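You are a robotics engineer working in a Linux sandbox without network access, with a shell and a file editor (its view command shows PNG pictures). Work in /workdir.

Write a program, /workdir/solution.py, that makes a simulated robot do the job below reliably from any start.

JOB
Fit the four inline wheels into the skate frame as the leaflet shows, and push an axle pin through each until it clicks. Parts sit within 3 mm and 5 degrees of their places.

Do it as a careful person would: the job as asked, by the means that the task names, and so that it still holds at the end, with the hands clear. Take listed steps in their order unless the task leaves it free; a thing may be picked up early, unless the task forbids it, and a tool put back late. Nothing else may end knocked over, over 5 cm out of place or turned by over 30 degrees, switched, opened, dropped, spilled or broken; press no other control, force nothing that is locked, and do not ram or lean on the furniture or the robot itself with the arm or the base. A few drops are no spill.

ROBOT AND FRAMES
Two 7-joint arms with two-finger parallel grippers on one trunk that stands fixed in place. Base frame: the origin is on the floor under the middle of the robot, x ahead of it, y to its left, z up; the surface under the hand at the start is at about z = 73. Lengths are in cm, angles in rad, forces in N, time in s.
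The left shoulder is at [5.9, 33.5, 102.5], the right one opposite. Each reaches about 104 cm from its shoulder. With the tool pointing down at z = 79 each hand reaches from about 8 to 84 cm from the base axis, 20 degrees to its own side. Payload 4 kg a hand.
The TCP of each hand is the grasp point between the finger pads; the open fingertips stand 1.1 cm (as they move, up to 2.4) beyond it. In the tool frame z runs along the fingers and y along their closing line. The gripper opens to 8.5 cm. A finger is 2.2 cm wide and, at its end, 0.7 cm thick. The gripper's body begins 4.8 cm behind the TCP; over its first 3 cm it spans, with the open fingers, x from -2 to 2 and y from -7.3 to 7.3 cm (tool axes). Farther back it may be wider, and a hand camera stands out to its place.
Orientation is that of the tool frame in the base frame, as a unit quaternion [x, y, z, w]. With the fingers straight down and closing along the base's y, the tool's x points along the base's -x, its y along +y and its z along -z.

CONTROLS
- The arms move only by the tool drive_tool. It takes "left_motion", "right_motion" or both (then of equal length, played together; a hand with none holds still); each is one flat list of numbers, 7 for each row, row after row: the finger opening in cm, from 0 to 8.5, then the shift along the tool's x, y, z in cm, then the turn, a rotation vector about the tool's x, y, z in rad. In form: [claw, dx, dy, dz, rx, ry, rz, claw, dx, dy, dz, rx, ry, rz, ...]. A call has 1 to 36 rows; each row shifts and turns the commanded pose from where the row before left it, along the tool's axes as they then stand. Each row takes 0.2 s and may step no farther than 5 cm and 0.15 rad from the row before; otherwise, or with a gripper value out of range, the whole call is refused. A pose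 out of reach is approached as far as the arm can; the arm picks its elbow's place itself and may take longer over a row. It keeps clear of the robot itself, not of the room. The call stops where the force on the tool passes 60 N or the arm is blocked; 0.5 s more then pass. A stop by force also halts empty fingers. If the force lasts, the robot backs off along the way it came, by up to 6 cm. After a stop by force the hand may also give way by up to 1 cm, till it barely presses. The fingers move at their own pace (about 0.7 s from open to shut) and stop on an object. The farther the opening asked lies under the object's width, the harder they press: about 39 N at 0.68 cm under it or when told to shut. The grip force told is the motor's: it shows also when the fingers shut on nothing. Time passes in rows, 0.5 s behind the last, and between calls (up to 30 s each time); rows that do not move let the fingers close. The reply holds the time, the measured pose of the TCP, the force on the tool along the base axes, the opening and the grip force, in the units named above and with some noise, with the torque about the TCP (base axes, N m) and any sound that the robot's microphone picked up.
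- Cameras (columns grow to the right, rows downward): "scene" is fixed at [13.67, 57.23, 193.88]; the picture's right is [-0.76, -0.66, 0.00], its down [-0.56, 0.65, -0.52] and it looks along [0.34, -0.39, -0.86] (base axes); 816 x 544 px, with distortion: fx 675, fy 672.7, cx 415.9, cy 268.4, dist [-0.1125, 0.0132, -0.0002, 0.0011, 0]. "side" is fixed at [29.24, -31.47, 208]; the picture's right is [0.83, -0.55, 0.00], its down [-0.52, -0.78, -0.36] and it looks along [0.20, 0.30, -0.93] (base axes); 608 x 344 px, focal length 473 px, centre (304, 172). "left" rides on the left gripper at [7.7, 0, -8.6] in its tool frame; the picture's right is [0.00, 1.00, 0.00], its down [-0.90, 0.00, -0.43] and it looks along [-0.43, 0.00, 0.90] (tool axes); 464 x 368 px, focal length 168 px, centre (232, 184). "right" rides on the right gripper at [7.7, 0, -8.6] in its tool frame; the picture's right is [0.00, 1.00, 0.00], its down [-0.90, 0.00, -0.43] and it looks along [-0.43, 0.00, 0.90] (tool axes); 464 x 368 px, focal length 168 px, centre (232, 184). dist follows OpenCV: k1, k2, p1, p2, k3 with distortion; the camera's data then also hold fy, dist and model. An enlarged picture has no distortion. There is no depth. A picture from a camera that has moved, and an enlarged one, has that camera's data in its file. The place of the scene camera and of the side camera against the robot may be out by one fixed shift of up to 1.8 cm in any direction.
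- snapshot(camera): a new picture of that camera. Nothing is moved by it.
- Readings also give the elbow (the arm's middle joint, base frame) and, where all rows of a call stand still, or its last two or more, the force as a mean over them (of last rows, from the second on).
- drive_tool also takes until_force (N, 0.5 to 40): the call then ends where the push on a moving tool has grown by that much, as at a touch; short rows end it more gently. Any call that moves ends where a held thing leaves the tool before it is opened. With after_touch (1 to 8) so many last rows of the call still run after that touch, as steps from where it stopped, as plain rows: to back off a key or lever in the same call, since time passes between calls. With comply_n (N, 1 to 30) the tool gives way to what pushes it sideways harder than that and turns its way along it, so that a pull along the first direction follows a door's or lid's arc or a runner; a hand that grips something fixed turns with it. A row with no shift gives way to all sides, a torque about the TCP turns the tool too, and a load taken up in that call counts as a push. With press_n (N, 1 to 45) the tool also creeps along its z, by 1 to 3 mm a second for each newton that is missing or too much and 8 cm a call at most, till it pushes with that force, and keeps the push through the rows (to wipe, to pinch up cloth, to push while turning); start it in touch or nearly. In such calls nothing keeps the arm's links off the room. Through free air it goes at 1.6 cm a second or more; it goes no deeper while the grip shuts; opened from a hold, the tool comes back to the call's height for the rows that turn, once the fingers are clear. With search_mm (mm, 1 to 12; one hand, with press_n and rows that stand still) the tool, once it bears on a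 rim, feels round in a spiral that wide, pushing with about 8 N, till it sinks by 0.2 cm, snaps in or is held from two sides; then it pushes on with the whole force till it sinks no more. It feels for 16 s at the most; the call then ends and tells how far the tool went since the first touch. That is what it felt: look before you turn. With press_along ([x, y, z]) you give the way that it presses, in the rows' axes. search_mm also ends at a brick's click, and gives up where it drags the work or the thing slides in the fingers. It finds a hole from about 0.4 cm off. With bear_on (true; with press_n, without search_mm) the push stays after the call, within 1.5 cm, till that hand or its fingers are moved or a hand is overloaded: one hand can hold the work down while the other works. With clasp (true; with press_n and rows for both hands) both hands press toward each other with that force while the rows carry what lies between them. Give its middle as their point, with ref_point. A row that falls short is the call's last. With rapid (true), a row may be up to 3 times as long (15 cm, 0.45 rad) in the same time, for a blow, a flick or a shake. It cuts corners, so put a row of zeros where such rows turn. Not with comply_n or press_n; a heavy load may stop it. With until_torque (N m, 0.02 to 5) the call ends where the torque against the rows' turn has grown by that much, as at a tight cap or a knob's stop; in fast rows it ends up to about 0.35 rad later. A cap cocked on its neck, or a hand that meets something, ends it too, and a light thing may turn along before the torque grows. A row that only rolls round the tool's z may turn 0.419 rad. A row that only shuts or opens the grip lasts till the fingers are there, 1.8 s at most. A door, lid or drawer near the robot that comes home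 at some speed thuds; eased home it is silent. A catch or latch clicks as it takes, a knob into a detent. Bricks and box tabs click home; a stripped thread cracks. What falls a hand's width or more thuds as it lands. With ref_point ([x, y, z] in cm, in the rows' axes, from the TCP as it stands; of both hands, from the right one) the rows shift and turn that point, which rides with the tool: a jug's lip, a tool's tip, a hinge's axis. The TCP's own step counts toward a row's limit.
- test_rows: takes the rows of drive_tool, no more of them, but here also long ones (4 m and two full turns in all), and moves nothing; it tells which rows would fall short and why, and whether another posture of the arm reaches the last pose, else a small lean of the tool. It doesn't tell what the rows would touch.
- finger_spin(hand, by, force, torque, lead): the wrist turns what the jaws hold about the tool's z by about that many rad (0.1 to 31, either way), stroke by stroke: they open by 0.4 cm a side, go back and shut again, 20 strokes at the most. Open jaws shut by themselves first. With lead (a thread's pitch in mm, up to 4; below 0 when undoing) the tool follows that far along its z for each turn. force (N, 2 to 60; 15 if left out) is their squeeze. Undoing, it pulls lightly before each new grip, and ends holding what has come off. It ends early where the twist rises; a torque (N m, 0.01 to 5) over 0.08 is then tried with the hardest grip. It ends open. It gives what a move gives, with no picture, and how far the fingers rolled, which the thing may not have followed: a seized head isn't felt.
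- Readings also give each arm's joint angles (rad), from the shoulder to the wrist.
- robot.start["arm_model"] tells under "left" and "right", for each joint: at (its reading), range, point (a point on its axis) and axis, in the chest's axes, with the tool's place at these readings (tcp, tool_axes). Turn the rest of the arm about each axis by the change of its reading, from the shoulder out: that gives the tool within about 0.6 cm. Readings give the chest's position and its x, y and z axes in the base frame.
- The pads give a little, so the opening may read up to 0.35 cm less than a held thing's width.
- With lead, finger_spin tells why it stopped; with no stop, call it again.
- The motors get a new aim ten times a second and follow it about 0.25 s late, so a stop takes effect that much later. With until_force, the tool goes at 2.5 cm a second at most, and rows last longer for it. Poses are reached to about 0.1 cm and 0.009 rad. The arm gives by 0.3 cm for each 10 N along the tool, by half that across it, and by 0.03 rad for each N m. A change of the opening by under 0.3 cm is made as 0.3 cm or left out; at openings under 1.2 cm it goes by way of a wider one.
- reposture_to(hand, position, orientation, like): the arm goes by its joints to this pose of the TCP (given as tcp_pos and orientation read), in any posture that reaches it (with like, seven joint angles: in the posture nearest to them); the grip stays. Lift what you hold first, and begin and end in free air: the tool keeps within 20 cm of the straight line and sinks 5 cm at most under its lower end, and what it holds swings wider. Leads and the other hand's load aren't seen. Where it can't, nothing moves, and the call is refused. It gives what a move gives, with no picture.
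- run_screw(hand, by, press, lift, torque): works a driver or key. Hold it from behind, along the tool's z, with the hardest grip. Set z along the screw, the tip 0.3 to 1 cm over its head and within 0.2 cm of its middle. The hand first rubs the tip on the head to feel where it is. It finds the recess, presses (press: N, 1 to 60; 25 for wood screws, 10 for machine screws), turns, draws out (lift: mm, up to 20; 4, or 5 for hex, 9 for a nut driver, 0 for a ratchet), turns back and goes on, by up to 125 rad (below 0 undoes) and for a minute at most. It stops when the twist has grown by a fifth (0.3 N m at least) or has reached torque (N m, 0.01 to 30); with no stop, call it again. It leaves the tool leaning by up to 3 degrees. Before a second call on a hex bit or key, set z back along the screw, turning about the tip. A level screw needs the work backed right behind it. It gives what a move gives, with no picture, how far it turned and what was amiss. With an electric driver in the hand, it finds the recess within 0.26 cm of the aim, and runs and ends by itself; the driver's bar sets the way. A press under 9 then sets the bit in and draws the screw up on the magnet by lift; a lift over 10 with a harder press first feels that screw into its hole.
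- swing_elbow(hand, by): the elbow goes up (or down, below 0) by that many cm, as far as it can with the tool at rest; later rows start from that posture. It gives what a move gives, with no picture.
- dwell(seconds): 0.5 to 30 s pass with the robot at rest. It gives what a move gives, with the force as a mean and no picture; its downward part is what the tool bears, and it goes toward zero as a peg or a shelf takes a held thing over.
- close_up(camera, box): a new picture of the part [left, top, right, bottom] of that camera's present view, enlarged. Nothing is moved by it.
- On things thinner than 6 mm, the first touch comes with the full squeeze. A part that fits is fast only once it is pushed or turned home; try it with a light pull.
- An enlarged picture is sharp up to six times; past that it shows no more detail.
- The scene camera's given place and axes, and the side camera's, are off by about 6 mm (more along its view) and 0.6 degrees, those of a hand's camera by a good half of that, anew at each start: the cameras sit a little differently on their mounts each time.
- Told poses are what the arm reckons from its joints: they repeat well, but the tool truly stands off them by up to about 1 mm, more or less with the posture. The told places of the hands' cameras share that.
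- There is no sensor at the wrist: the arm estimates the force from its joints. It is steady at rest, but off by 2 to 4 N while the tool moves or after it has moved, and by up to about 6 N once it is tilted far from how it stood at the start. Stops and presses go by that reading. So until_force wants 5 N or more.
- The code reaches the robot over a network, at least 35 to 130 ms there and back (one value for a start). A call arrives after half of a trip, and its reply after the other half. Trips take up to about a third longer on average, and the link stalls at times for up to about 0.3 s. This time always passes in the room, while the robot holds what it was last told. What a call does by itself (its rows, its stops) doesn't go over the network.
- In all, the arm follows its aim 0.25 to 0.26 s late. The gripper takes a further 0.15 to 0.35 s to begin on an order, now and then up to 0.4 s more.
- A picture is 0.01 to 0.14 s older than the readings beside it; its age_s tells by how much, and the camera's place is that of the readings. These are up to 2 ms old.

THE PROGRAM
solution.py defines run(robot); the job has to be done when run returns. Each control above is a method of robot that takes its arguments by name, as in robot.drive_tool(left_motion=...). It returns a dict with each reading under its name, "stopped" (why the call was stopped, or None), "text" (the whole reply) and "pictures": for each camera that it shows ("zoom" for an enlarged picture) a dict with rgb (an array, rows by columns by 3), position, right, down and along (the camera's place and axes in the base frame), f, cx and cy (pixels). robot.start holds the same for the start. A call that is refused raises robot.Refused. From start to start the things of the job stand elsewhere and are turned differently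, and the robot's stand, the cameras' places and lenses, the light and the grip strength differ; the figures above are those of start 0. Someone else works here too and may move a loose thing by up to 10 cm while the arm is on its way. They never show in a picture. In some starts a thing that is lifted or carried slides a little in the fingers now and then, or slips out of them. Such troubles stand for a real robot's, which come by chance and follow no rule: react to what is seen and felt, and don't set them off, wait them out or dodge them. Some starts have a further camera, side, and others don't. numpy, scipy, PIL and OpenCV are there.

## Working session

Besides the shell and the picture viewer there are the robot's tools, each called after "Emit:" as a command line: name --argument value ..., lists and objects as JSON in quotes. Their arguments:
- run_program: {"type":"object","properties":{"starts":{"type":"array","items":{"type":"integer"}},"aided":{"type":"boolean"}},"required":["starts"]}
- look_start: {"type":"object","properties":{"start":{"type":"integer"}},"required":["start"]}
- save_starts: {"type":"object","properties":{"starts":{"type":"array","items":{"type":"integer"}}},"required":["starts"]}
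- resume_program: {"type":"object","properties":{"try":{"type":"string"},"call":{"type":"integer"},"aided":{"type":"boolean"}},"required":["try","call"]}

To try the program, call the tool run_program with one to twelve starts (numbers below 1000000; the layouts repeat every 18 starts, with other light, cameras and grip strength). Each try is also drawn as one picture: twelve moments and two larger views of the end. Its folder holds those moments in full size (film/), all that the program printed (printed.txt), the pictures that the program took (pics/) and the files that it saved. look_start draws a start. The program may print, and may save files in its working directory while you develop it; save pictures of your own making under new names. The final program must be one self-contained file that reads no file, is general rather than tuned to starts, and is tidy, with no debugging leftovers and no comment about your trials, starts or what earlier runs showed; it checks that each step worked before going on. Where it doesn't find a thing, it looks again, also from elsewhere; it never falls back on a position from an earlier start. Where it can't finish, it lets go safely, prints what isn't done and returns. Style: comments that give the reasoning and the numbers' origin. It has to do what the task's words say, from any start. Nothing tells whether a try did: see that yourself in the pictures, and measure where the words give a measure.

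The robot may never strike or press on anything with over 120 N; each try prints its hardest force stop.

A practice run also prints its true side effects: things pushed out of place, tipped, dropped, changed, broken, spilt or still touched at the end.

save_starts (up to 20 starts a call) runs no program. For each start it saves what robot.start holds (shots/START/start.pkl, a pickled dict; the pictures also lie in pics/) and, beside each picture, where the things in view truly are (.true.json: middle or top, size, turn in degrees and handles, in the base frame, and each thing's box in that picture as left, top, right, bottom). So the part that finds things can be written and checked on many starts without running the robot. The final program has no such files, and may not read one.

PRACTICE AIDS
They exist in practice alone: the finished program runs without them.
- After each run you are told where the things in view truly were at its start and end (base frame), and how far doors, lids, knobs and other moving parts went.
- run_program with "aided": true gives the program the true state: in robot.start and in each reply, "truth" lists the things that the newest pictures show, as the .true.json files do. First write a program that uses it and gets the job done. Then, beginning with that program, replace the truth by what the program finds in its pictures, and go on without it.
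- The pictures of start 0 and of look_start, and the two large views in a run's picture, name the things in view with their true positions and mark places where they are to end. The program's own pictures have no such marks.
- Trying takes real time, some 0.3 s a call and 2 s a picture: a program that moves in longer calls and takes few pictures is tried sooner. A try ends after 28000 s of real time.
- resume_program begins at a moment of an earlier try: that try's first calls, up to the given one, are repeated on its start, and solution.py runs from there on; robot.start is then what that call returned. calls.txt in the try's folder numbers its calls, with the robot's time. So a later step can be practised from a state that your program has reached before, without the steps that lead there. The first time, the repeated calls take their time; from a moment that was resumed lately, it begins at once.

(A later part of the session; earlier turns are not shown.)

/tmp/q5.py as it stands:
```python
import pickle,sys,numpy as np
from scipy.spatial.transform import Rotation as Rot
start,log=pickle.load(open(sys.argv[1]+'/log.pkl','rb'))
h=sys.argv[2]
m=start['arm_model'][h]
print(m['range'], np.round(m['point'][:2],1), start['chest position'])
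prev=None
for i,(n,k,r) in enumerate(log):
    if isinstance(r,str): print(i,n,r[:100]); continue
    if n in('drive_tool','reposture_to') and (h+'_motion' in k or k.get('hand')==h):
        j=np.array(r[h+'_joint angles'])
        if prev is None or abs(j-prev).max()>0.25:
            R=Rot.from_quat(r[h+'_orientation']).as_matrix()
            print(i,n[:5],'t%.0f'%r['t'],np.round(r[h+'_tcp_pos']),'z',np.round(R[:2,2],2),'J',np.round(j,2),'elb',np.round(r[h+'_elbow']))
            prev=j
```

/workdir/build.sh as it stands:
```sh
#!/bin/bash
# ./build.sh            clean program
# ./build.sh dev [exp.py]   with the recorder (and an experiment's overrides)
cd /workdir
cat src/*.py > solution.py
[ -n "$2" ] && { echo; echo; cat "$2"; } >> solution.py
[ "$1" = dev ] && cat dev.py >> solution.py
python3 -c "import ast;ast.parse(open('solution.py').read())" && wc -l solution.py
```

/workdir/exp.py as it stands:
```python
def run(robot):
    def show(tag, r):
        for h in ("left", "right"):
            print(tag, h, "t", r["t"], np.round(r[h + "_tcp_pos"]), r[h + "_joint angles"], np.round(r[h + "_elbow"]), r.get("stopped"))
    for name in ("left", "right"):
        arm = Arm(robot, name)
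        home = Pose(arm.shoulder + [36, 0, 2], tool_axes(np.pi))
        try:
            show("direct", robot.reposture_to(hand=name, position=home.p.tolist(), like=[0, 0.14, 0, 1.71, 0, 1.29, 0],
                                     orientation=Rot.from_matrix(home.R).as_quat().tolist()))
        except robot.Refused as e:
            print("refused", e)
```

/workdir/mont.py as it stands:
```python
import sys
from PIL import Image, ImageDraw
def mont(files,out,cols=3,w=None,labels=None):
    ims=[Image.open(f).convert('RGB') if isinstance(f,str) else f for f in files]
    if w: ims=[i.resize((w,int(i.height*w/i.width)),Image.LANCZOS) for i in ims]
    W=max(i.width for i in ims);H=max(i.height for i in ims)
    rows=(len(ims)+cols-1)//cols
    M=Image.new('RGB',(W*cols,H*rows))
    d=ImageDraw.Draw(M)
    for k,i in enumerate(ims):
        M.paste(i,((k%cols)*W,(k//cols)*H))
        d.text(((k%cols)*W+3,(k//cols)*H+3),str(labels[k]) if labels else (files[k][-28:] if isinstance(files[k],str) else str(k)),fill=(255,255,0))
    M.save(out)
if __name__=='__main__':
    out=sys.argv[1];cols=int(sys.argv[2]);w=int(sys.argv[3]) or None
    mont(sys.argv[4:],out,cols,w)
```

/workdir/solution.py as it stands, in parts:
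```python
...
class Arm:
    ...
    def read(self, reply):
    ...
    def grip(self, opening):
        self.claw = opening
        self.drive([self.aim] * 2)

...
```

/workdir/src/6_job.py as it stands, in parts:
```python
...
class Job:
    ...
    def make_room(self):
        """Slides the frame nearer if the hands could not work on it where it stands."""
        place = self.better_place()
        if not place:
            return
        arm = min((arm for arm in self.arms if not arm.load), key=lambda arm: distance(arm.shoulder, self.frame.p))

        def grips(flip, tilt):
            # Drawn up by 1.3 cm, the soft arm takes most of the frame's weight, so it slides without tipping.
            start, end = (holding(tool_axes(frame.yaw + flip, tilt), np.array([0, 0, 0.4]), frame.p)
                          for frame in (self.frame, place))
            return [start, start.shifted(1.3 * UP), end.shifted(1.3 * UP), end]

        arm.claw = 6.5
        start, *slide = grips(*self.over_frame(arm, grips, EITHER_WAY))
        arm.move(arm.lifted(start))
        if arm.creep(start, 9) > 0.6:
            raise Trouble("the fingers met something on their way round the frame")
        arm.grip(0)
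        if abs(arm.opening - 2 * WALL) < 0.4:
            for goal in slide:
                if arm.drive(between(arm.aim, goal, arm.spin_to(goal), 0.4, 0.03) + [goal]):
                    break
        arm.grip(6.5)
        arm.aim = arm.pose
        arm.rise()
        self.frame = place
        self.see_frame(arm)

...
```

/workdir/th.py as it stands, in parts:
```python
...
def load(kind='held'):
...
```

Emit:
run_program --starts '[111,112,113,114,115,116,117,214,250,232]' --aided true

```text
start 111: the program ran to its end; ended at 520 s after 343 calls; force stops 0; side effects: none; picture: runs/037_start111/film.png
truly, at the start (base frame, cm): skate frame middle [57.3, 4.4, 77.4], turned 136.0 degrees; orange inline wheel middle [65.1, 37.1, 77.4], turned -104.0 degrees; teal inline wheel middle [55.7, 39.4, 77.4], turned -104.0 degrees; teal inline wheel middle [62.6, 27.0, 77.4], turned -104.0 degrees; orange inline wheel middle [53.3, 29.3, 77.4], turned -104.0 degrees; axle pin middle [63.7, -19.4, 75.3], turned -86.0 degrees; axle pin middle [64.1, -24.2, 75.3], turned -86.0 degrees; axle pin middle [64.5, -29.0, 75.3], turned -86.0 degrees; axle pin middle [64.9, -33.8, 75.3], turned -86.0 degrees; skate wheel board middle [59.2, 33.2, 74.1], turned -104.0 degrees; axle pin board middle [63.1, -26.7, 74.2], turned -86.0 degrees
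truly, at the end (base frame, cm): skate frame middle [57.1, 2.9, 77.4], turned 128.0 degrees; orange inline wheel middle [64.0, -6.0, 80.6], turned -52.0 degrees; teal inline wheel middle [54.8, 5.8, 80.6], turned 128.0 degrees; teal inline wheel middle [59.4, -0.1, 80.6], turned 128.0 degrees; orange inline wheel middle [50.2, 11.7, 80.6], turned 128.0 degrees; axle pin middle [55.2, 6.1, 80.6], turned 128.0 degrees; axle pin middle [59.8, 0.2, 80.6], turned 128.0 degrees; axle pin middle [64.4, -5.7, 80.7], turned 129.0 degrees; axle pin middle [50.5, 12.0, 80.6], turned 128.0 degrees; skate wheel board middle [59.0, 33.1, 74.1], turned -104.0 degrees
Trouble: the part has slipped out of the left hand.
Trouble: the part has slipped out of the left hand.
Trouble: the pin stuck at the mouth of its hole.
All four wheels are in the frame and all four pins have clicked home.
calls 343 pictures 92

start 112: the program ran to its end; ended at 471 s after 328 calls; force stops 0; side effects: none; picture: runs/037_start112/film.png
truly, at the start (base frame, cm): skate frame middle [55.6, 6.7, 77.4], turned -170.0 degrees; orange inline wheel middle [63.0, 39.7, 77.4], turned -104.0 degrees; teal inline wheel middle [53.7, 42.0, 77.4], turned -104.0 degrees; teal inline wheel middle [60.4, 29.6, 77.4], turned -104.0 degrees; orange inline wheel middle [51.1, 32.0, 77.4], turned -104.0 degrees; axle pin middle [53.2, -9.6, 75.3], turned -91.0 degrees; axle pin middle [53.1, -14.4, 75.3], turned -91.0 degrees; axle pin middle [53.1, -19.2, 75.3], turned -91.0 degrees; axle pin middle [53.0, -24.0, 75.3], turned -91.0 degrees; axle pin board middle [52.0, -16.8, 74.2], turned -91.0 degrees; skate wheel board middle [57.1, 35.8, 74.1], turned -104.0 degrees
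truly, at the end (base frame, cm): skate frame middle [55.6, 6.7, 77.4], turned -171.0 degrees; orange inline wheel middle [66.7, 8.5, 80.6], turned -170.0 degrees; teal inline wheel middle [51.9, 6.0, 80.6], turned -171.0 degrees; teal inline wheel middle [59.3, 7.3, 80.6], turned -171.0 degrees; orange inline wheel middle [44.5, 4.8, 80.6], turned -171.0 degrees; axle pin middle [44.4, 5.3, 80.6], turned -171.0 degrees; axle pin middle [51.8, 6.5, 80.6], turned -171.0 degrees; axle pin middle [59.2, 7.8, 80.6], turned -171.0 degrees; axle pin middle [66.6, 9.0, 80.7], turned -170.0 degrees; skate wheel board middle [57.0, 35.8, 74.1], turned -104.0 degrees
Trouble: the part has slipped out of the left hand.
Trouble: the part has slipped out of the left hand.
Trouble: the pin has not clicked home.
All four wheels are in the frame and all four pins have clicked home.
calls 328 pictures 93

start 113: the program ran to its end; ended at 401 s after 283 calls; force stops 0; side effects: none; picture: runs/037_start113/film.png
truly, at the start (base frame, cm): skate frame middle [58.0, 15.9, 77.4], turned 170.0 degrees; orange inline wheel middle [60.5, 43.8, 77.4], turned -81.0 degrees; teal inline wheel middle [51.0, 42.4, 77.4], turned -81.0 degrees; teal inline wheel middle [62.0, 33.6, 77.4], turned -81.0 degrees; orange inline wheel middle [52.5, 32.1, 77.4], turned -81.0 degrees; axle pin middle [62.1, -15.6, 75.3], turned -116.0 degrees; axle pin middle [60.0, -20.0, 75.3], turned -116.0 degrees; axle pin middle [57.9, -24.3, 75.3], turned -116.0 degrees; axle pin middle [55.8, -28.6, 75.3], turned -116.0 degrees; skate wheel board middle [56.5, 38.0, 74.1], turned -81.0 degrees; axle pin board middle [57.9, -21.6, 74.2], turned -116.0 degrees
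truly, at the end (base frame, cm): skate frame middle [58.1, 5.1, 77.4], turned 178.0 degrees; orange inline wheel middle [69.3, 4.8, 80.6], turned 179.0 degrees; teal inline wheel middle [54.3, 5.2, 80.6], turned 178.0 degrees; teal inline wheel middle [61.8, 5.0, 80.6], turned 179.0 degrees; orange inline wheel middle [46.8, 5.4, 80.6], turned 178.0 degrees; axle pin middle [46.8, 5.9, 80.6], turned 178.0 degrees; axle pin middle [54.3, 5.7, 80.6], turned 178.0 degrees; axle pin middle [61.8, 5.5, 80.6], turned 179.0 degrees; axle pin middle [69.3, 5.3, 80.7], turned 179.0 degrees; skate wheel board middle [56.5, 38.0, 74.1], turned -81.0 degrees
All four wheels are in the frame and all four pins have clicked home.
calls 283 pictures 78

start 114: the program ran to its end; ended at 430 s after 295 calls; force stops 0; side effects: none; picture: runs/037_start114/film.png
truly, at the start (base frame, cm): skate frame middle [66.1, -5.8, 77.4], turned -14.0 degrees; orange inline wheel middle [66.5, 27.8, 77.4], turned -88.0 degrees; teal inline wheel middle [56.9, 27.5, 77.4], turned -88.0 degrees; teal inline wheel middle [66.9, 17.4, 77.4], turned -88.0 degrees; orange inline wheel middle [57.3, 17.1, 77.4], turned -88.0 degrees; axle pin middle [68.4, -24.4, 75.3], turned -73.0 degrees; axle pin middle [69.8, -28.9, 75.3], turned -73.0 degrees; axle pin middle [71.2, -33.5, 75.3], turned -73.0 degrees; axle pin middle [72.6, -38.1, 75.3], turned -73.0 degrees; axle pin board middle [69.4, -31.6, 74.2], turned -73.0 degrees; skate wheel board middle [61.9, 22.5, 74.1], turned -88.0 degrees
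truly, at the end (base frame, cm): skate frame middle [62.9, -5.9, 77.4], turned -13.0 degrees; orange inline wheel middle [52.0, -3.3, 80.6], turned 167.0 degrees; teal inline wheel middle [66.6, -6.7, 80.6], turned 167.0 degrees; teal inline wheel middle [59.3, -5.0, 80.6], turned 167.0 degrees; orange inline wheel middle [73.9, -8.5, 80.6], turned 167.0 degrees; axle pin middle [51.9, -3.8, 80.7], turned -13.0 degrees; axle pin middle [59.2, -5.5, 80.7], turned -13.0 degrees; axle pin middle [66.5, -7.3, 80.6], turned -13.0 degrees; axle pin middle [73.8, -9.0, 80.6], turned -13.0 degrees
All four wheels are in the frame and all four pins have clicked home.
calls 295 pictures 78

start 115: the program ran to its end; ended at 380 s after 278 calls; force stops 0; side effects: none; picture: runs/037_start115/film.png
truly, at the start (base frame, cm): skate frame middle [61.3, 8.7, 77.4], turned -21.0 degrees; orange inline wheel middle [60.2, 40.4, 77.4], turned -89.0 degrees; teal inline wheel middle [50.6, 40.2, 77.4], turned -89.0 degrees; teal inline wheel middle [60.4, 30.0, 77.4], turned -89.0 degrees; orange inline wheel middle [50.8, 29.8, 77.4], turned -89.0 degrees; axle pin middle [53.0, -17.5, 75.3], turned -58.0 degrees; axle pin middle [55.5, -21.5, 75.3], turned -58.0 degrees; axle pin middle [58.1, -25.6, 75.3], turned -58.0 degrees; axle pin middle [60.6, -29.7, 75.3], turned -58.0 degrees; axle pin board middle [55.8, -24.2, 74.2], turned -58.0 degrees; skate wheel board middle [55.5, 35.1, 74.1], turned -89.0 degrees
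truly, at the end (base frame, cm): skate frame middle [61.3, 8.7, 77.4], turned -21.0 degrees; orange inline wheel middle [50.8, 12.7, 80.6], turned 159.0 degrees; teal inline wheel middle [64.8, 7.4, 80.6], turned 159.0 degrees; teal inline wheel middle [57.8, 10.0, 80.6], turned -21.0 degrees; orange inline wheel middle [71.8, 4.6, 80.6], turned -21.0 degrees; axle pin middle [50.6, 12.3, 80.7], turned -21.0 degrees; axle pin middle [57.6, 9.6, 80.6], turned -21.0 degrees; axle pin middle [64.6, 6.9, 80.6], turned -21.0 degrees; axle pin middle [71.6, 4.2, 80.6], turned -21.0 degrees; skate wheel board middle [55.4, 35.1, 74.1], turned -89.0 degrees; axle pin board middle [55.8, -24.2, 74.2], turned -58.0 degrees
All four wheels are in the frame and all four pins have clicked home.
calls 278 pictures 76

start 116: the program ran to its end; ended at 572 s after 369 calls; force stops 0; side effects: none; picture: runs/037_start116/film.png
truly, at the start (base frame, cm): skate frame middle [58.0, -12.4, 77.4], turned -161.0 degrees; orange inline wheel middle [58.9, 25.1, 77.4], turned -110.0 degrees; teal inline wheel middle [49.9, 28.4, 77.4], turned -110.0 degrees; teal inline wheel middle [55.4, 15.4, 77.4], turned -110.0 degrees; orange inline wheel middle [46.3, 18.6, 77.4], turned -110.0 degrees; axle pin middle [57.6, -33.5, 75.3], turned -74.0 degrees; axle pin middle [58.9, -38.1, 75.3], turned -74.0 degrees; axle pin middle [60.2, -42.7, 75.3], turned -74.0 degrees; axle pin middle [61.6, -47.3, 75.3], turned -74.0 degrees; skate wheel board middle [52.6, 21.9, 74.1], turned -110.0 degrees; axle pin board middle [58.5, -40.7, 74.2], turned -74.0 degrees
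truly, at the end (base frame, cm): skate frame middle [58.0, -12.4, 77.4], turned -161.0 degrees; orange inline wheel middle [68.6, -8.7, 80.6], turned -161.0 degrees; teal inline wheel middle [54.5, -13.7, 80.6], turned -161.0 degrees; teal inline wheel middle [61.6, -11.2, 80.6], turned -160.0 degrees; orange inline wheel middle [47.4, -16.2, 80.6], turned -161.0 degrees; axle pin middle [68.5, -8.2, 80.7], turned -160.0 degrees; axle pin middle [61.4, -10.7, 80.7], turned -161.0 degrees; axle pin middle [54.3, -13.2, 80.6], turned -160.0 degrees; axle pin middle [47.2, -15.7, 80.6], turned -161.0 degrees; axle pin board middle [58.5, -40.6, 74.2], turned -74.0 degrees; skate wheel board middle [52.3, 21.9, 74.1], turned -109.0 degrees
Trouble: the part has slipped out of the left hand.
Trouble: the part has slipped out of the left hand.
Trouble: the part has slipped out of the left hand.
All four wheels are in the frame and all four pins have clicked home.
calls 369 pictures 103

start 117: the program ran to its end; ended at 402 s after 287 calls; force stops 0; side effects: none; picture: runs/037_start117/film.png
truly, at the start (base frame, cm): skate frame middle [61.5, 9.7, 77.4], turned 87.0 degrees; orange inline wheel middle [60.5, 42.3, 77.4], turned -97.0 degrees; teal inline wheel middle [51.0, 43.4, 77.4], turned -97.0 degrees; teal inline wheel middle [59.3, 32.0, 77.4], turned -97.0 degrees; orange inline wheel middle [49.8, 33.1, 77.4], turned -97.0 degrees; axle pin middle [59.4, -10.7, 75.3], turned -94.0 degrees; axle pin middle [59.1, -15.5, 75.3], turned -94.0 degrees; axle pin middle [58.7, -20.3, 75.3], turned -94.0 degrees; axle pin middle [58.4, -25.0, 75.3], turned -94.0 degrees; axle pin board middle [57.7, -17.8, 74.2], turned -94.0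 degrees; skate wheel board middle [55.2, 37.7, 74.1], turned -97.0 degrees
truly, at the end (base frame, cm): skate frame middle [57.0, 8.1, 77.4], turned 70.0 degrees; orange inline wheel middle [53.2, -2.4, 80.6], turned -110.0 degrees; teal inline wheel middle [58.3, 11.7, 80.6], turned -110.0 degrees; teal inline wheel middle [55.7, 4.6, 80.6], turned -110.0 degrees; orange inline wheel middle [60.9, 18.7, 80.6], turned -110.0 degrees; axle pin middle [61.4, 18.5, 80.6], turned 70.0 degrees; axle pin middle [58.8, 11.5, 80.6], turned 70.0 degrees; axle pin middle [56.2, 4.4, 80.7], turned 70.0 degrees; axle pin middle [53.6, -2.6, 80.7], turned 70.0 degrees; skate wheel board middle [55.1, 37.7, 74.1], turned -97.0 degrees
All four wheels are in the frame and all four pins have clicked home.
calls 287 pictures 78

start 214: the program ran to its end; ended at 497 s after 338 calls; force stops 0; side effects: none; picture: runs/037_start214/film.png
truly, at the start (base frame, cm): skate frame middle [62.4, 16.4, 77.4], turned -127.0 degrees; orange inline wheel middle [58.1, 49.5, 77.4], turned -87.0 degrees; teal inline wheel middle [48.5, 49.0, 77.4], turned -87.0 degrees; teal inline wheel middle [58.7, 39.1, 77.4], turned -87.0 degrees; orange inline wheel middle [49.1, 38.6, 77.4], turned -87.0 degrees; axle pin middle [59.0, -11.9, 75.3], turned -102.0 degrees; axle pin middle [58.0, -16.6, 75.3], turned -102.0 degrees; axle pin middle [57.0, -21.3, 75.3], turned -102.0 degrees; axle pin middle [56.0, -26.0, 75.3], turned -102.0 degrees; skate wheel board middle [53.6, 44.0, 74.1], turned -87.0 degrees; axle pin board middle [56.4, -18.7, 74.2], turned -102.0 degrees; skate leaflet middle [89.7, 20.0, 86.3], turned -93.0 degrees
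truly, at the end (base frame, cm): skate frame middle [55.2, 16.3, 77.4], turned -124.0 degrees; orange inline wheel middle [61.5, 25.6, 80.6], turned -123.0 degrees; teal inline wheel middle [53.1, 13.2, 80.6], turned -124.0 degrees; teal inline wheel middle [57.3, 19.4, 80.6], turned -124.0 degrees; orange inline wheel middle [49.0, 6.9, 80.6], turned -124.0 degrees; axle pin middle [48.5, 7.2, 80.6], turned -124.0 degrees; axle pin middle [52.7, 13.5, 80.6], turned -124.0 degrees; axle pin middle [56.9, 19.7, 80.6], turned -124.0 degrees; axle pin middle [61.0, 25.9, 80.7], turned -123.0 degrees; skate wheel board middle [53.5, 44.0, 74.1], turned -87.0 degrees
Trouble: the left hand did not arrive: it fell short.
Trouble: the left hand did not arrive: it fell short.
Trouble: the part has slipped out of the left hand.
All four wheels are in the frame and all four pins have clicked home.
calls 338 pictures 90

start 250: the program ran to its end; ended at 447 s after 299 calls; force stops 0; side effects: none; picture: runs/037_start250/film.png
truly, at the start (base frame, cm): skate frame middle [62.4, 16.4, 77.4], turned -127.0 degrees; orange inline wheel middle [58.1, 49.5, 77.4], turned -87.0 degrees; teal inline wheel middle [48.5, 49.0, 77.4], turned -87.0 degrees; teal inline wheel middle [58.6, 39.1, 77.4], turned -87.0 degrees; orange inline wheel middle [49.1, 38.6, 77.4], turned -87.0 degrees; axle pin middle [59.0, -11.9, 75.3], turned -102.0 degrees; axle pin middle [58.0, -16.6, 75.3], turned -102.0 degrees; axle pin middle [57.0, -21.3, 75.3], turned -102.0 degrees; axle pin middle [56.0, -26.0, 75.3], turned -102.0 degrees; skate wheel board middle [53.6, 44.0, 74.1], turned -87.0 degrees; axle pin board middle [56.4, -18.7, 74.2], turned -102.0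 degrees
truly, at the end (base frame, cm): skate frame middle [57.9, 13.5, 77.4], turned -127.0 degrees; orange inline wheel middle [64.6, 22.5, 80.6], turned -127.0 degrees; teal inline wheel middle [55.7, 10.5, 80.6], turned -127.0 degrees; teal inline wheel middle [60.1, 16.5, 80.6], turned -127.0 degrees; orange inline wheel middle [51.2, 4.5, 80.6], turned -127.0 degrees; axle pin middle [50.8, 4.8, 80.6], turned -127.0 degrees; axle pin middle [55.3, 10.8, 80.6], turned -127.0 degrees; axle pin middle [59.7, 16.8, 80.6], turned -127.0 degrees; axle pin middle [64.2, 22.9, 80.7], turned -126.0 degrees; skate wheel board middle [53.5, 44.0, 74.1], turned -87.0 degrees
Trouble: the pin has not clicked home.
All four wheels are in the frame and all four pins have clicked home.
calls 299 pictures 82

start 232: the program ran to its end; ended at 429 s after 289 calls; force stops 0; side effects: none; picture: runs/037_start232/film.png
truly, at the start (base frame, cm): skate frame middle [62.4, 16.4, 77.4], turned -127.0 degrees; orange inline wheel middle [58.1, 49.5, 77.4], turned -87.0 degrees; teal inline wheel middle [48.5, 49.0, 77.4], turned -87.0 degrees; teal inline wheel middle [58.6, 39.1, 77.4], turned -87.0 degrees; orange inline wheel middle [49.1, 38.6, 77.4], turned -87.0 degrees; axle pin middle [59.0, -11.9, 75.3], turned -102.0 degrees; axle pin middle [58.0, -16.6, 75.3], turned -102.0 degrees; axle pin middle [57.0, -21.3, 75.3], turned -102.0 degrees; axle pin middle [56.0, -26.0, 75.3], turned -102.0 degrees; skate wheel board middle [53.6, 44.0, 74.1], turned -87.0 degrees; axle pin board middle [56.4, -18.7, 74.2], turned -102.0 degrees
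truly, at the end (base frame, cm): skate frame middle [57.8, 13.4, 77.4], turned -127.0 degrees; orange inline wheel middle [64.5, 22.4, 80.6], turned -127.0 degrees; teal inline wheel middle [55.5, 10.4, 80.6], turned -127.0 degrees; teal inline wheel middle [60.0, 16.4, 80.6], turned -127.0 degrees; orange inline wheel middle [51.1, 4.4, 80.6], turned -127.0 degrees; axle pin middle [50.7, 4.7, 80.6], turned -127.0 degrees; axle pin middle [55.1, 10.7, 80.6], turned -127.0 degrees; axle pin middle [59.6, 16.7, 80.6], turned -127.0 degrees; axle pin middle [64.1, 22.8, 80.7], turned -126.0 degrees; skate wheel board middle [53.5, 44.0, 74.1], turned -87.0 degrees
All four wheels are in the frame and all four pins have clicked home.
calls 289 pictures 78
```

```bash
cd /workdir; for s in 112 250; do python3 rp.py runs/037_start$s -q -m 2>&1 | grep -v " test " | cut -c1-150 | grep -B14 -A14 "not clicked"; echo; done
```

```text
  #295 t396.0 right [65.18, 15.03, 82.04] F[1.0, 0.1, -1.5] o1.55 g31.3 rows3   
  #296 t398.3 right [65.45, 13.24, 82.05] F[1.6, 0.8, -0.8] o1.55 g31.8 rows9 8 stopped in row 9 (right hand): the force on the tool changed by as muc
  #298 t399.8 right [65.41, 13.34, 82.06] F[2.3, 0.0, -0.4] o3.63 g0.2 rows2   
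  #299 t401.3 right [65.43, 13.33, 88.01] F[1.2, 0.5, -2.4] o3.63 g0.1 rows5   
  #301 t405.1 right [65.74, 9.98, 88.06] F[1.1, 0.2, -1.0] o8.53 g0.1 rows16   
  #303 gap 2.18
  #304 t406.8 right [65.88, 10.37, 86.48] F[0.5, -1.1, -2.1] o8.53 g0.1 rows4   
  #305 t410.0 right [65.84, 10.38, 82.43] F[0.4, -0.8, -0.5] o8.53 g0.0 rows13 8  
  #306 t411.3 right [65.86, 10.33, 82.45] F[0.6, -2.6, 0.2] o7.16 g1.0 rows2   
  #307 t414.7 right [65.88, 9.37, 82.99] F[0.6, -0.6, -0.8] o5.08 g30.3 rows12   
  #308 t420.4 right [65.88, 9.31, 83.0] F[-0.2, -1.9, -0.2] o4.93 g25.5 rows2   
  #309 t421.8 right [65.93, 9.38, 82.88] F[3.0, 1.9, -1.7] o7.16 g0.0 rows2   
  #310 t423.4 right [65.96, 9.37, 88.0] F[-1.1, 0.7, -0.5] o7.16 g0.1 rows5   
  #312 gap 0.39
Trouble: the pin has not clicked home.
== mount_pin (11.25,) #312 t423.4
  #314 t424.9 right [65.9, 10.04, 88.02] F[0.0, 0.5, -0.1] o8.53 g0.0 rows3   
  #316 gap 0.41
  #317 t426.6 right [65.88, 9.53, 86.92] F[2.0, 1.1, -1.8] o6.51 g0.0 rows4   
  #318 t427.8 right [65.91, 9.43, 86.78] F[1.9, -1.1, -1.0] o6.51 g0.1 rows3   
  #319 t431.0 right [65.91, 9.52, 82.77] F[0.9, 0.9, -1.5] o6.51 g0.1 rows13 8  
  #320 t432.3 right [65.93, 9.49, 82.8] F[1.1, -0.4, -1.1] o5.36 g0.3 rows2   
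  #321 t455.8 right [65.98, 9.15, 82.93] F[0.7, -3.6, 1.4] o4.65 g15.5 rows12   snap
  #322 t461.6 right [65.98, 9.13, 82.94] F[0.1, -4.5, 1.2] o4.56 g29.2 rows2   
  #323 t463.3 right [65.97, 9.13, 82.93] F[1.8, -0.2, -1.3] o7.07 g0.0 rows2   
  #324 t464.9 right [65.93, 9.3, 87.92] F[-0.2, 0.5, -1.9] o7.07 g0.0 rows5   
  #326 gap 0.04
All four wheels are in the frame and all four pins have clicked home.
  #328 t470.9 right [35.14, -49.98, 101.91] F[0.5, -0.1, -0.9] o7.07 g0.0 rows25   

  #266 t368.6 right [60.5, 25.24, 81.95] F[-0.7, 0.4, -0.4] o1.56 g29.5 rows8 8 stopped in row 8 (right hand): the force on the tool changed by as muc
  #268 t370.0 right [60.51, 25.24, 81.95] F[-0.2, 0.3, -0.4] o3.64 g0.0 rows2   
  #269 t371.8 right [60.48, 25.24, 87.99] F[-0.3, -1.3, 1.7] o3.64 g0.1 rows6   
  #271 t375.6 right [63.03, 22.88, 87.97] F[1.4, -2.3, -1.5] o8.48 g0.0 rows16   
  #273 gap 2.25
  #274 t377.3 right [62.64, 23.12, 86.29] F[0.7, -1.5, -1.2] o8.48 g0.1 rows4   
  #275 t378.4 right [62.7, 22.99, 86.39] F[0.5, -0.4, -1.3] o8.48 g0.1 rows3   
  #276 t381.6 right [62.72, 22.98, 82.38] F[-0.6, -2.7, -0.7] o8.48 g0.1 rows13 8  
  #277 t382.9 right [62.72, 22.97, 82.38] F[-0.6, -2.8, -0.5] o7.2 g0.0 rows2   
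  #278 t386.1 right [63.27, 22.27, 82.84] F[-2.5, -0.9, 0.6] o5.08 g25.7 rows12   
  #279 t391.8 right [63.28, 22.26, 82.84] F[-2.3, -0.9, 0.5] o5.04 g24.8 rows2   
  #280 t393.2 right [63.47, 22.14, 82.83] F[0.1, -3.0, -0.1] o7.16 g0.1 rows2   
  #281 t394.7 right [63.41, 22.2, 88.07] F[0.8, 1.0, 0.1] o7.16 g0.1 rows5   
  #283 gap 0.49
Trouble: the pin has not clicked home.
== mount_pin (11.25,) #283 t394.7
  #285 t396.3 right [62.92, 22.71, 88.0] F[1.2, -0.7, -0.9] o8.52 g0.0 rows3   
  #287 gap 0.49
  #288 t397.9 right [63.25, 22.34, 86.75] F[1.4, 0.2, 0.2] o6.64 g0.1 rows4   
  #289 t399.1 right [63.29, 22.49, 86.74] F[2.4, -0.1, 0.7] o6.64 g0.0 rows3   
  #290 t402.2 right [63.25, 22.45, 82.7] F[1.3, -1.5, 0.6] o6.64 g0.1 rows13 8  
  #291 t403.6 right [63.25, 22.45, 82.7] F[1.2, -1.5, 0.6] o5.43 g0.0 rows2   
  #292 t431.4 right [63.44, 22.26, 82.91] F[2.2, -1.8, 3.1] o4.8 g14.0 rows12   
  #293 t437.1 right [63.49, 22.19, 82.93] F[2.4, -2.6, 3.0] o4.64 g23.3 rows2   snap
  #294 t438.5 right [63.41, 22.25, 82.82] F[0.3, -0.7, -1.1] o7.16 g0.1 rows2   
  #295 t440.0 right [63.42, 22.19, 88.02] F[0.4, -1.1, 0.0] o7.16 g0.0 rows5   
  #297 gap 0.06
All four wheels are in the frame and all four pins have clicked home.
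  #299 t446.8 right [34.84, -50.02, 101.85] F[1.4, -1.5, 0.9] o7.16 g0.1 rows29   
```

```bash
cd /workdir && python3 rp.py runs/037_start214 -q -m 2>&1 | cut -c1-210 | grep -B6 -A4 "fell short"; python3 /tmp/q5.py runs/037_start214 left | cut -c1-150 | head -12
```

```text
  #36 t47.1 left [58.24, 20.62, 80.86] F[-1.2, 0.5, 1.1] o3.28 g32.3 rows2   
  #37 t48.7 left [58.11, 20.6, 81.97] F[0.4, 0.2, -19.8] o3.28 g32.7 rows5   
  #38 t52.3 left [55.69, 16.8, 82.51] F[6.5, 7.4, -1.8] o3.28 g33.0 rows15   
  #39 t53.9 left [55.67, 16.79, 82.51] F[-1.1, 9.9, 18.9] o3.28 g32.6 rows5   
  #40 t56.1 left [55.68, 16.79, 82.52] F[-0.9, 0.5, -0.7] o6.57 g0.1 rows2   
  #41 t57.7 left [55.14, 16.15, 86.37] F[0.1, 1.0, -2.4] o6.57 g0.2 rows5   
Trouble: the left hand did not arrive: it fell short.
  #42 t58.9 left [55.11, 16.16, 87.95] F[2.4, 0.8, -2.3] o6.57 g0.1 rows3   
== mount_wheel (-11.25,) #42 t58.9
  relocate [-3.  -4.5  0. ] 0 strain 32->20 crowd 0.0->0.0
  #44 t60.8 left [58.19, 20.59, 87.93] F[1.2, 1.3, -2.2] o6.57 g0.0 rows4   
--
  #52 t71.1 left [56.06, 17.31, 80.84] F[2.6, 0.1, -1.2] o3.28 g32.8 rows2   
  #53 t72.7 left [55.93, 17.28, 81.99] F[0.7, 0.2, -19.9] o3.28 g32.3 rows5   
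  #54 t74.8 left [55.24, 16.34, 82.61] F[-2.5, 5.5, 2.9] o3.28 g32.5 rows5   
  #55 t76.5 left [55.24, 16.34, 82.6] F[-12.7, 7.8, 27.5] o3.28 g32.7 rows5   
  #56 t79.3 left [55.23, 16.35, 82.61] F[0.2, 1.4, -1.6] o6.57 g0.1 rows2   
  #57 t80.9 left [55.22, 16.04, 86.28] F[0.8, 0.6, -1.3] o6.57 g0.1 rows5   
Trouble: the left hand did not arrive: it fell short.
  #58 t82.1 left [55.26, 16.1, 87.96] F[0.6, 0.4, -1.9] o6.57 g0.2 rows3   
== mount_wheel (-11.25,) #58 t82.1
  #60 t85.1 left [49.39, 38.67, 88.01] F[0.7, 0.3, -1.5] o6.57 g0.0 rows10   
  #61 t86.5 left [49.39, 38.66, 88.01] F[0.6, 0.4, -1.5] o5.43 g0.0 rows2   
[[-3.05433, 3.05433], [-2.19911, 2.19911], [-3.05433, 3.05433], [0.03491, 2.53073], [-3.05433, 3.05433], [-2.04204, 2.04204], [-3.05433, 3.05433]] [[ 
 [  6.3  33.4   0. ]] [-0.0, -0.02, 102.5]
3 drive t8 [ 54.  27. 103.] z [ 0.18 -0.  ] J [ 0.21  0.31  0.08  1.57 -0.    1.08  1.16] elb [ 19.  31. 142.]
4 drive t12 [ 55.  24. 104.] z [ 0.26 -0.  ] J [ 0.02  0.3  -0.25  1.56  0.16  1.04  2.82] elb [ 18.  33. 143.]
22 drive t29 [50. 26. 91.] z [0.06 0.  ] J [ 0.63  0.48  0.67  1.79 -0.36  0.94 -1.09] elb [ 22.  22. 140.]
23 drive t32 [49. 26. 88.] z [ 0. -0.] J [ 0.78  0.63  0.96  1.84 -0.62  1.   -2.05] elb [ 25.  16. 136.]
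31 drive t39 [58. 21. 88.] z [-0. -0.] J [ 0.52  0.72  0.51  1.44 -0.38  1.08 -0.92] elb [ 30.  20. 134.]
59 drive t85 [49. 39. 88.] z [-0.  0.] J [ 0.33  0.56  0.68  1.81 -0.43  0.93 -1.08] elb [ 28.  26. 138.]
74 drive t109 [ 54.  25. 102.] z [ 0.23 -0.  ] J [-0.05  0.32 -0.3   1.59  0.16  1.03  2.37] elb [ 19.  34. 143.]
75 drive t111 [ 55.  24. 104.] z [0.26 0.  ] J [-0.08  0.31 -0.4   1.56  0.22  1.05  2.76] elb [ 19.  35. 143.]
79 drive t114 [51. 41. 90.] z [ 0.   -0.01] J [-0.28  0.5  -0.15  1.7   0.08  0.94  2.45] elb [ 25.  39. 139.]
82 drive t119 [47. 40. 90.] z [-0.   -0.01] J [ 0.08  0.44  0.35  1.83 -0.19  0.91  0.71] elb [ 24.  32. 140.]
```

```bash
cd /workdir && cat > pinch.py <<'E'
import pickle,sys,glob,numpy as np
from scipy.spatial.transform import Rotation as Rot
rows_=[]
for d in sorted(sum([glob.glob(f'runs/{p}') for p in sys.argv[1:]],[])):
    s,log=pickle.load(open(d+'/log.pkl','rb'))
    g=np.median([r['left_grasp_force'] for n,k,r in log if n=='drive_tool' and 2.3<r['left_opening']<2.5 and r['left_grasp_force']>10])
    gr=np.median([r['right_grasp_force'] for n,k,r in log if n=='drive_tool' and 1.45<r['right_opening']<1.65 and r['right_grasp_force']>10])
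    out=[]
    for i,(n,k,r) in enumerate(log):
        if n=='drive_tool' and 'right_motion' in k:
            rows=np.array(k['right_motion']).reshape(-1,7)
            if len(rows)==12 and abs(rows[-1,0]-4.1)<0.01:
                tilt=np.degrees(np.arccos(-Rot.from_quat(r['right_orientation']).as_matrix()[2,2]))
                sn=''.join(str(j) for j in range(3) if 'snap' in str(log[i+j][2].get('heard')))
                out.append('%2.0f° %.2f/%2.0f %.2f/%2.0f s%s'%(tilt,r['right_opening'],r['right_grasp_force'],log[i+1][2]['right_opening'],log[i+1][2]['right_grasp_force'],sn or '-'))
    rows_.append((gr,'%s g%.0f | %s'%(d[5:].replace('_start','_'),gr,' | '.join(out))))
for _,l in sorted(rows_): print(l)
E
python3 pinch.py '024*' '025*' '032*' '037*'; python3 - <<'E'
import pickle
s,log=pickle.load(open('/workdir/runs/037_start214/log.pkl','rb'))
for i in (37,38,39,40):
    n,k,r=log[i]; t=r['text']; import numpy as np
    print(i+1,np.round(np.array(k['left_motion']).reshape(-1,7)[:,1:].sum(0),2),r['left_tcp_pos'],r['left_wrist_torque'],r['stopped'],[l for l in t.split('\n') if not l.startswith(('left_','right_','t:','chest')) and 'allow a turn' not in l])
E
```

```text
037_250 g29 |  7° 4.91/22 4.52/28 s1 |  7° 4.76/17 4.52/29 s1 | 14° 4.56/12 4.56/27 s0 | 25° 5.08/26 5.04/25 s- | 25° 4.80/14 4.64/23 s1
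025_16 g30 |  7° 4.89/24 4.48/30 s1 |  7° 4.75/17 4.48/30 s1 | 10° 4.75/19 4.51/30 s1 | 25° 4.67/15 4.59/27 s0
024_8 g31 |  7° 4.83/22 4.53/31 s1 |  7° 4.71/18 4.49/32 s1 |  7° 4.83/22 4.49/30 s1 |  7° 5.75/31 4.53/31 s1
037_117 g32 | 21° 4.96/23 4.61/32 s1 | 11° 5.06/26 4.54/31 s1 |  7° 4.77/19 4.48/32 s1 |  7° 4.67/16 4.51/32 s1
037_112 g32 |  7° 4.65/15 4.53/32 s0 |  7° 4.84/22 4.50/32 s1 |  8° 4.84/21 4.53/32 s1 | 17° 5.08/30 4.93/26 s- | 17° 4.65/16 4.56/29 s0
032_101 g33 | 17° 4.86/23 4.52/33 s1 |  8° 4.79/21 4.52/33 s1 |  7° 4.60/17 4.48/32 s0 |  7° 4.64/19 4.48/32 s1
037_214 g33 |  7° 4.56/13 4.52/31 s0 |  7° 4.56/12 4.52/31 s0 | 14° 4.76/19 4.52/33 s1 | 25° 4.68/16 4.56/29 s0
037_114 g34 |  8° 4.98/28 4.48/34 s1 |  7° 4.71/20 4.52/34 s1 |  7° 4.56/14 4.48/31 s0 |  7° 4.56/17 4.52/32 s0
032_102 g34 | 21° 4.69/17 4.55/34 s0 | 10° 4.80/20 4.55/34 s1 |  7° 4.80/22 4.49/35 s1 |  6° 4.69/16 4.49/34 s1
024_11 g35 | 17° 4.76/21 4.56/34 s1 |  8° 4.60/16 4.52/31 s0 |  6° 4.56/14 4.49/33 s0 |  7° 4.52/13 4.52/33 s0
032_106 g35 |  6° 4.71/19 4.52/35 s1 |  7° 4.67/17 4.48/34 s1 | 14° 4.88/25 4.56/34 s1 | 25° 4.60/14 4.60/33 s0
037_232 g36 |  7° 4.71/21 4.48/36 s1 |  7° 4.67/18 4.48/36 s1 | 10° 4.60/16 4.52/33 s0 | 25° 5.32/22 4.60/36 s1
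032_104 g36 |  7° 4.68/18 4.48/36 s1 |  7° 4.61/17 4.52/32 s0 |  7° 4.81/23 4.48/36 s1 |  7° 5.69/30 4.52/36 s1
037_116 g36 |  7° 4.72/21 4.48/36 s1 |  6° 4.80/23 4.48/36 s1 |  7° 4.60/18 4.52/32 s0 |  8° 4.84/24 4.48/36 s1
032_110 g36 | 21° 4.84/21 4.56/36 s1 | 10° 4.65/16 4.56/32 s0 |  7° 4.68/22 4.53/36 s1 |  6° 4.68/20 4.53/35 s1
024_10 g38 | 14° 4.83/24 4.51/38 s1 |  6° 4.72/21 4.48/37 s1 |  7° 4.55/18 4.51/35 s0 |  7° 4.65/18 4.51/34 s0
024_5 g38 |  7° 4.65/20 4.48/38 s0 |  7° 4.72/22 4.51/37 s1 | 10° 4.55/16 4.55/36 s0 | 21° 4.76/21 4.58/38 s1
037_113 g38 |  7° 4.68/22 4.47/38 s1 |  7° 4.60/18 4.51/34 s0 | 10° 4.56/15 4.51/36 s0 | 21° 4.81/22 4.60/38 s1
024_6 g38 | 10° 4.56/17 4.52/36 s0 |  7° 4.56/15 4.49/34 s0 |  7° 4.76/23 4.49/38 s1 |  7° 4.52/15 4.52/36 s0
024_2 g39 | 21° 4.80/23 4.59/38 s1 | 10° 4.56/16 4.53/37 s0 |  6° 4.53/15 4.47/36 s0 |  7° 4.59/16 4.53/35 s0
032_111 g39 |  7° 4.51/14 4.49/37 s0 |  7° 4.64/21 4.51/38 s1 |  8° 4.51/15 4.51/37 s0 |  8° 4.60/18 4.51/35 s0
025_14 g39 |  7° 4.61/18 4.51/35 s0 |  7° 4.67/20 4.48/39 s1 |  7° 4.54/19 4.51/37 s0 | 10° 4.54/15 4.51/36 s0
032_108 g39 |  7° 4.51/15 4.48/37 s0 |  6° 4.56/15 4.48/35 s0 | 11° 4.56/15 4.51/38 s0 | 21° 4.59/17 4.56/37 s0
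037_111 g39 |  6° 4.51/17 4.49/36 s0 |  7° 4.60/18 4.51/35 s0 |  7° 4.49/15 4.49/36 s0 |  8° 4.55/15 4.51/36 s0
032_105 g39 |  7° 4.61/19 4.48/34 s0 |  6° 4.61/19 4.52/35 s0 | 14° 4.55/15 4.55/37 s0 | 24° 4.64/19 4.61/36 s0
032_109 g40 |  7° 4.67/23 4.44/40 s1 |  7° 4.56/15 4.48/37 s0 |  7° 4.76/23 4.48/40 s1 |  7° 4.56/17 4.48/37 s0
025_17 g41 | 21° 4.73/23 4.56/41 s1 | 10° 4.73/23 4.52/40 s1 |  6° 4.56/16 4.49/38 s0 |  7° 4.52/15 4.49/39 s0
032_100 g41 | 14° 4.56/15 4.56/40 s0 |  8° 4.67/20 4.52/34 s1 |  6° 4.64/22 4.48/41 s1 |  6° 4.52/16 4.52/40 s0
037_115 g41 | 14° 4.56/16 4.52/39 s0 |  8° 4.73/24 4.52/41 s1 |  7° 4.52/16 4.49/39 s0 |  7° 4.52/16 4.49/39 s0
025_12 g42 | 17° 4.89/28 4.56/42 s1 |  8° 4.51/17 4.51/40 s0 |  6° 4.51/16 4.48/40 s0 |  6° 4.56/16 4.48/38 s0
025_15 g42 |  7° 4.52/16 4.47/40 s0 |  7° 4.52/18 4.52/41 s0 | 10° 4.55/15 4.55/40 s0 | 25° 4.67/20 4.61/38 s0
032_103 g42 |  7° 4.56/18 4.48/37 s0 |  7° 4.52/16 4.48/40 s0 |  7° 4.76/25 4.44/42 s1 |  6° 4.48/17 4.48/40 s0
025_13 g44 |  7° 4.64/23 4.48/38 s0 |  7° 4.52/18 4.48/41 s0 |  7° 4.52/19 4.48/42 s0 |  7° 4.72/26 4.48/44 s1
032_107 g44 | 21° 4.56/18 4.52/41 s0 | 10° 4.56/18 4.56/42 s0 |  7° 4.68/26 4.48/43 s1 |  7° 4.60/20 4.52/38 s0
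38 [-5.52 -0.11 -0.06  0.    0.   -0.  ] [55.69, 16.8, 82.51] [0.07, -0.22, -0.06] None []
39 [0.  0.  1.3 0.  0.  0. ] [55.67, 16.79, 82.51] [0.34, 0.29, -0.12] None []
40 [0. 0. 0. 0. 0. 0.] [55.68, 16.79, 82.52] [-0.03, -0.15, -0.01] None []
41 [ 0.07  0.05 -5.48  0.   -0.    0.  ] [55.14, 16.15, 86.37] [-0.16, 0.08, -0.04] None []
```

```bash
cd /workdir && python3 - <<'E'
p='src/6_job.py'; s=open(p).read()
old="        arm.grip(6.5)\n        arm.aim = arm.pose\n"
assert old in s
open(p,'w').write(s.replace(old,"        arm.grip(6.5)\n"))
E
./build.sh; python3 -m pyflakes solution.py 2>&1 | head; grep -n -i -E "trial|start [0-9]|debug|truth|pickle|open\(" solution.py; cp solution.py old/clean_a.py
```

```text
1576 solution.py
python3.13: No module named pyflakes
```

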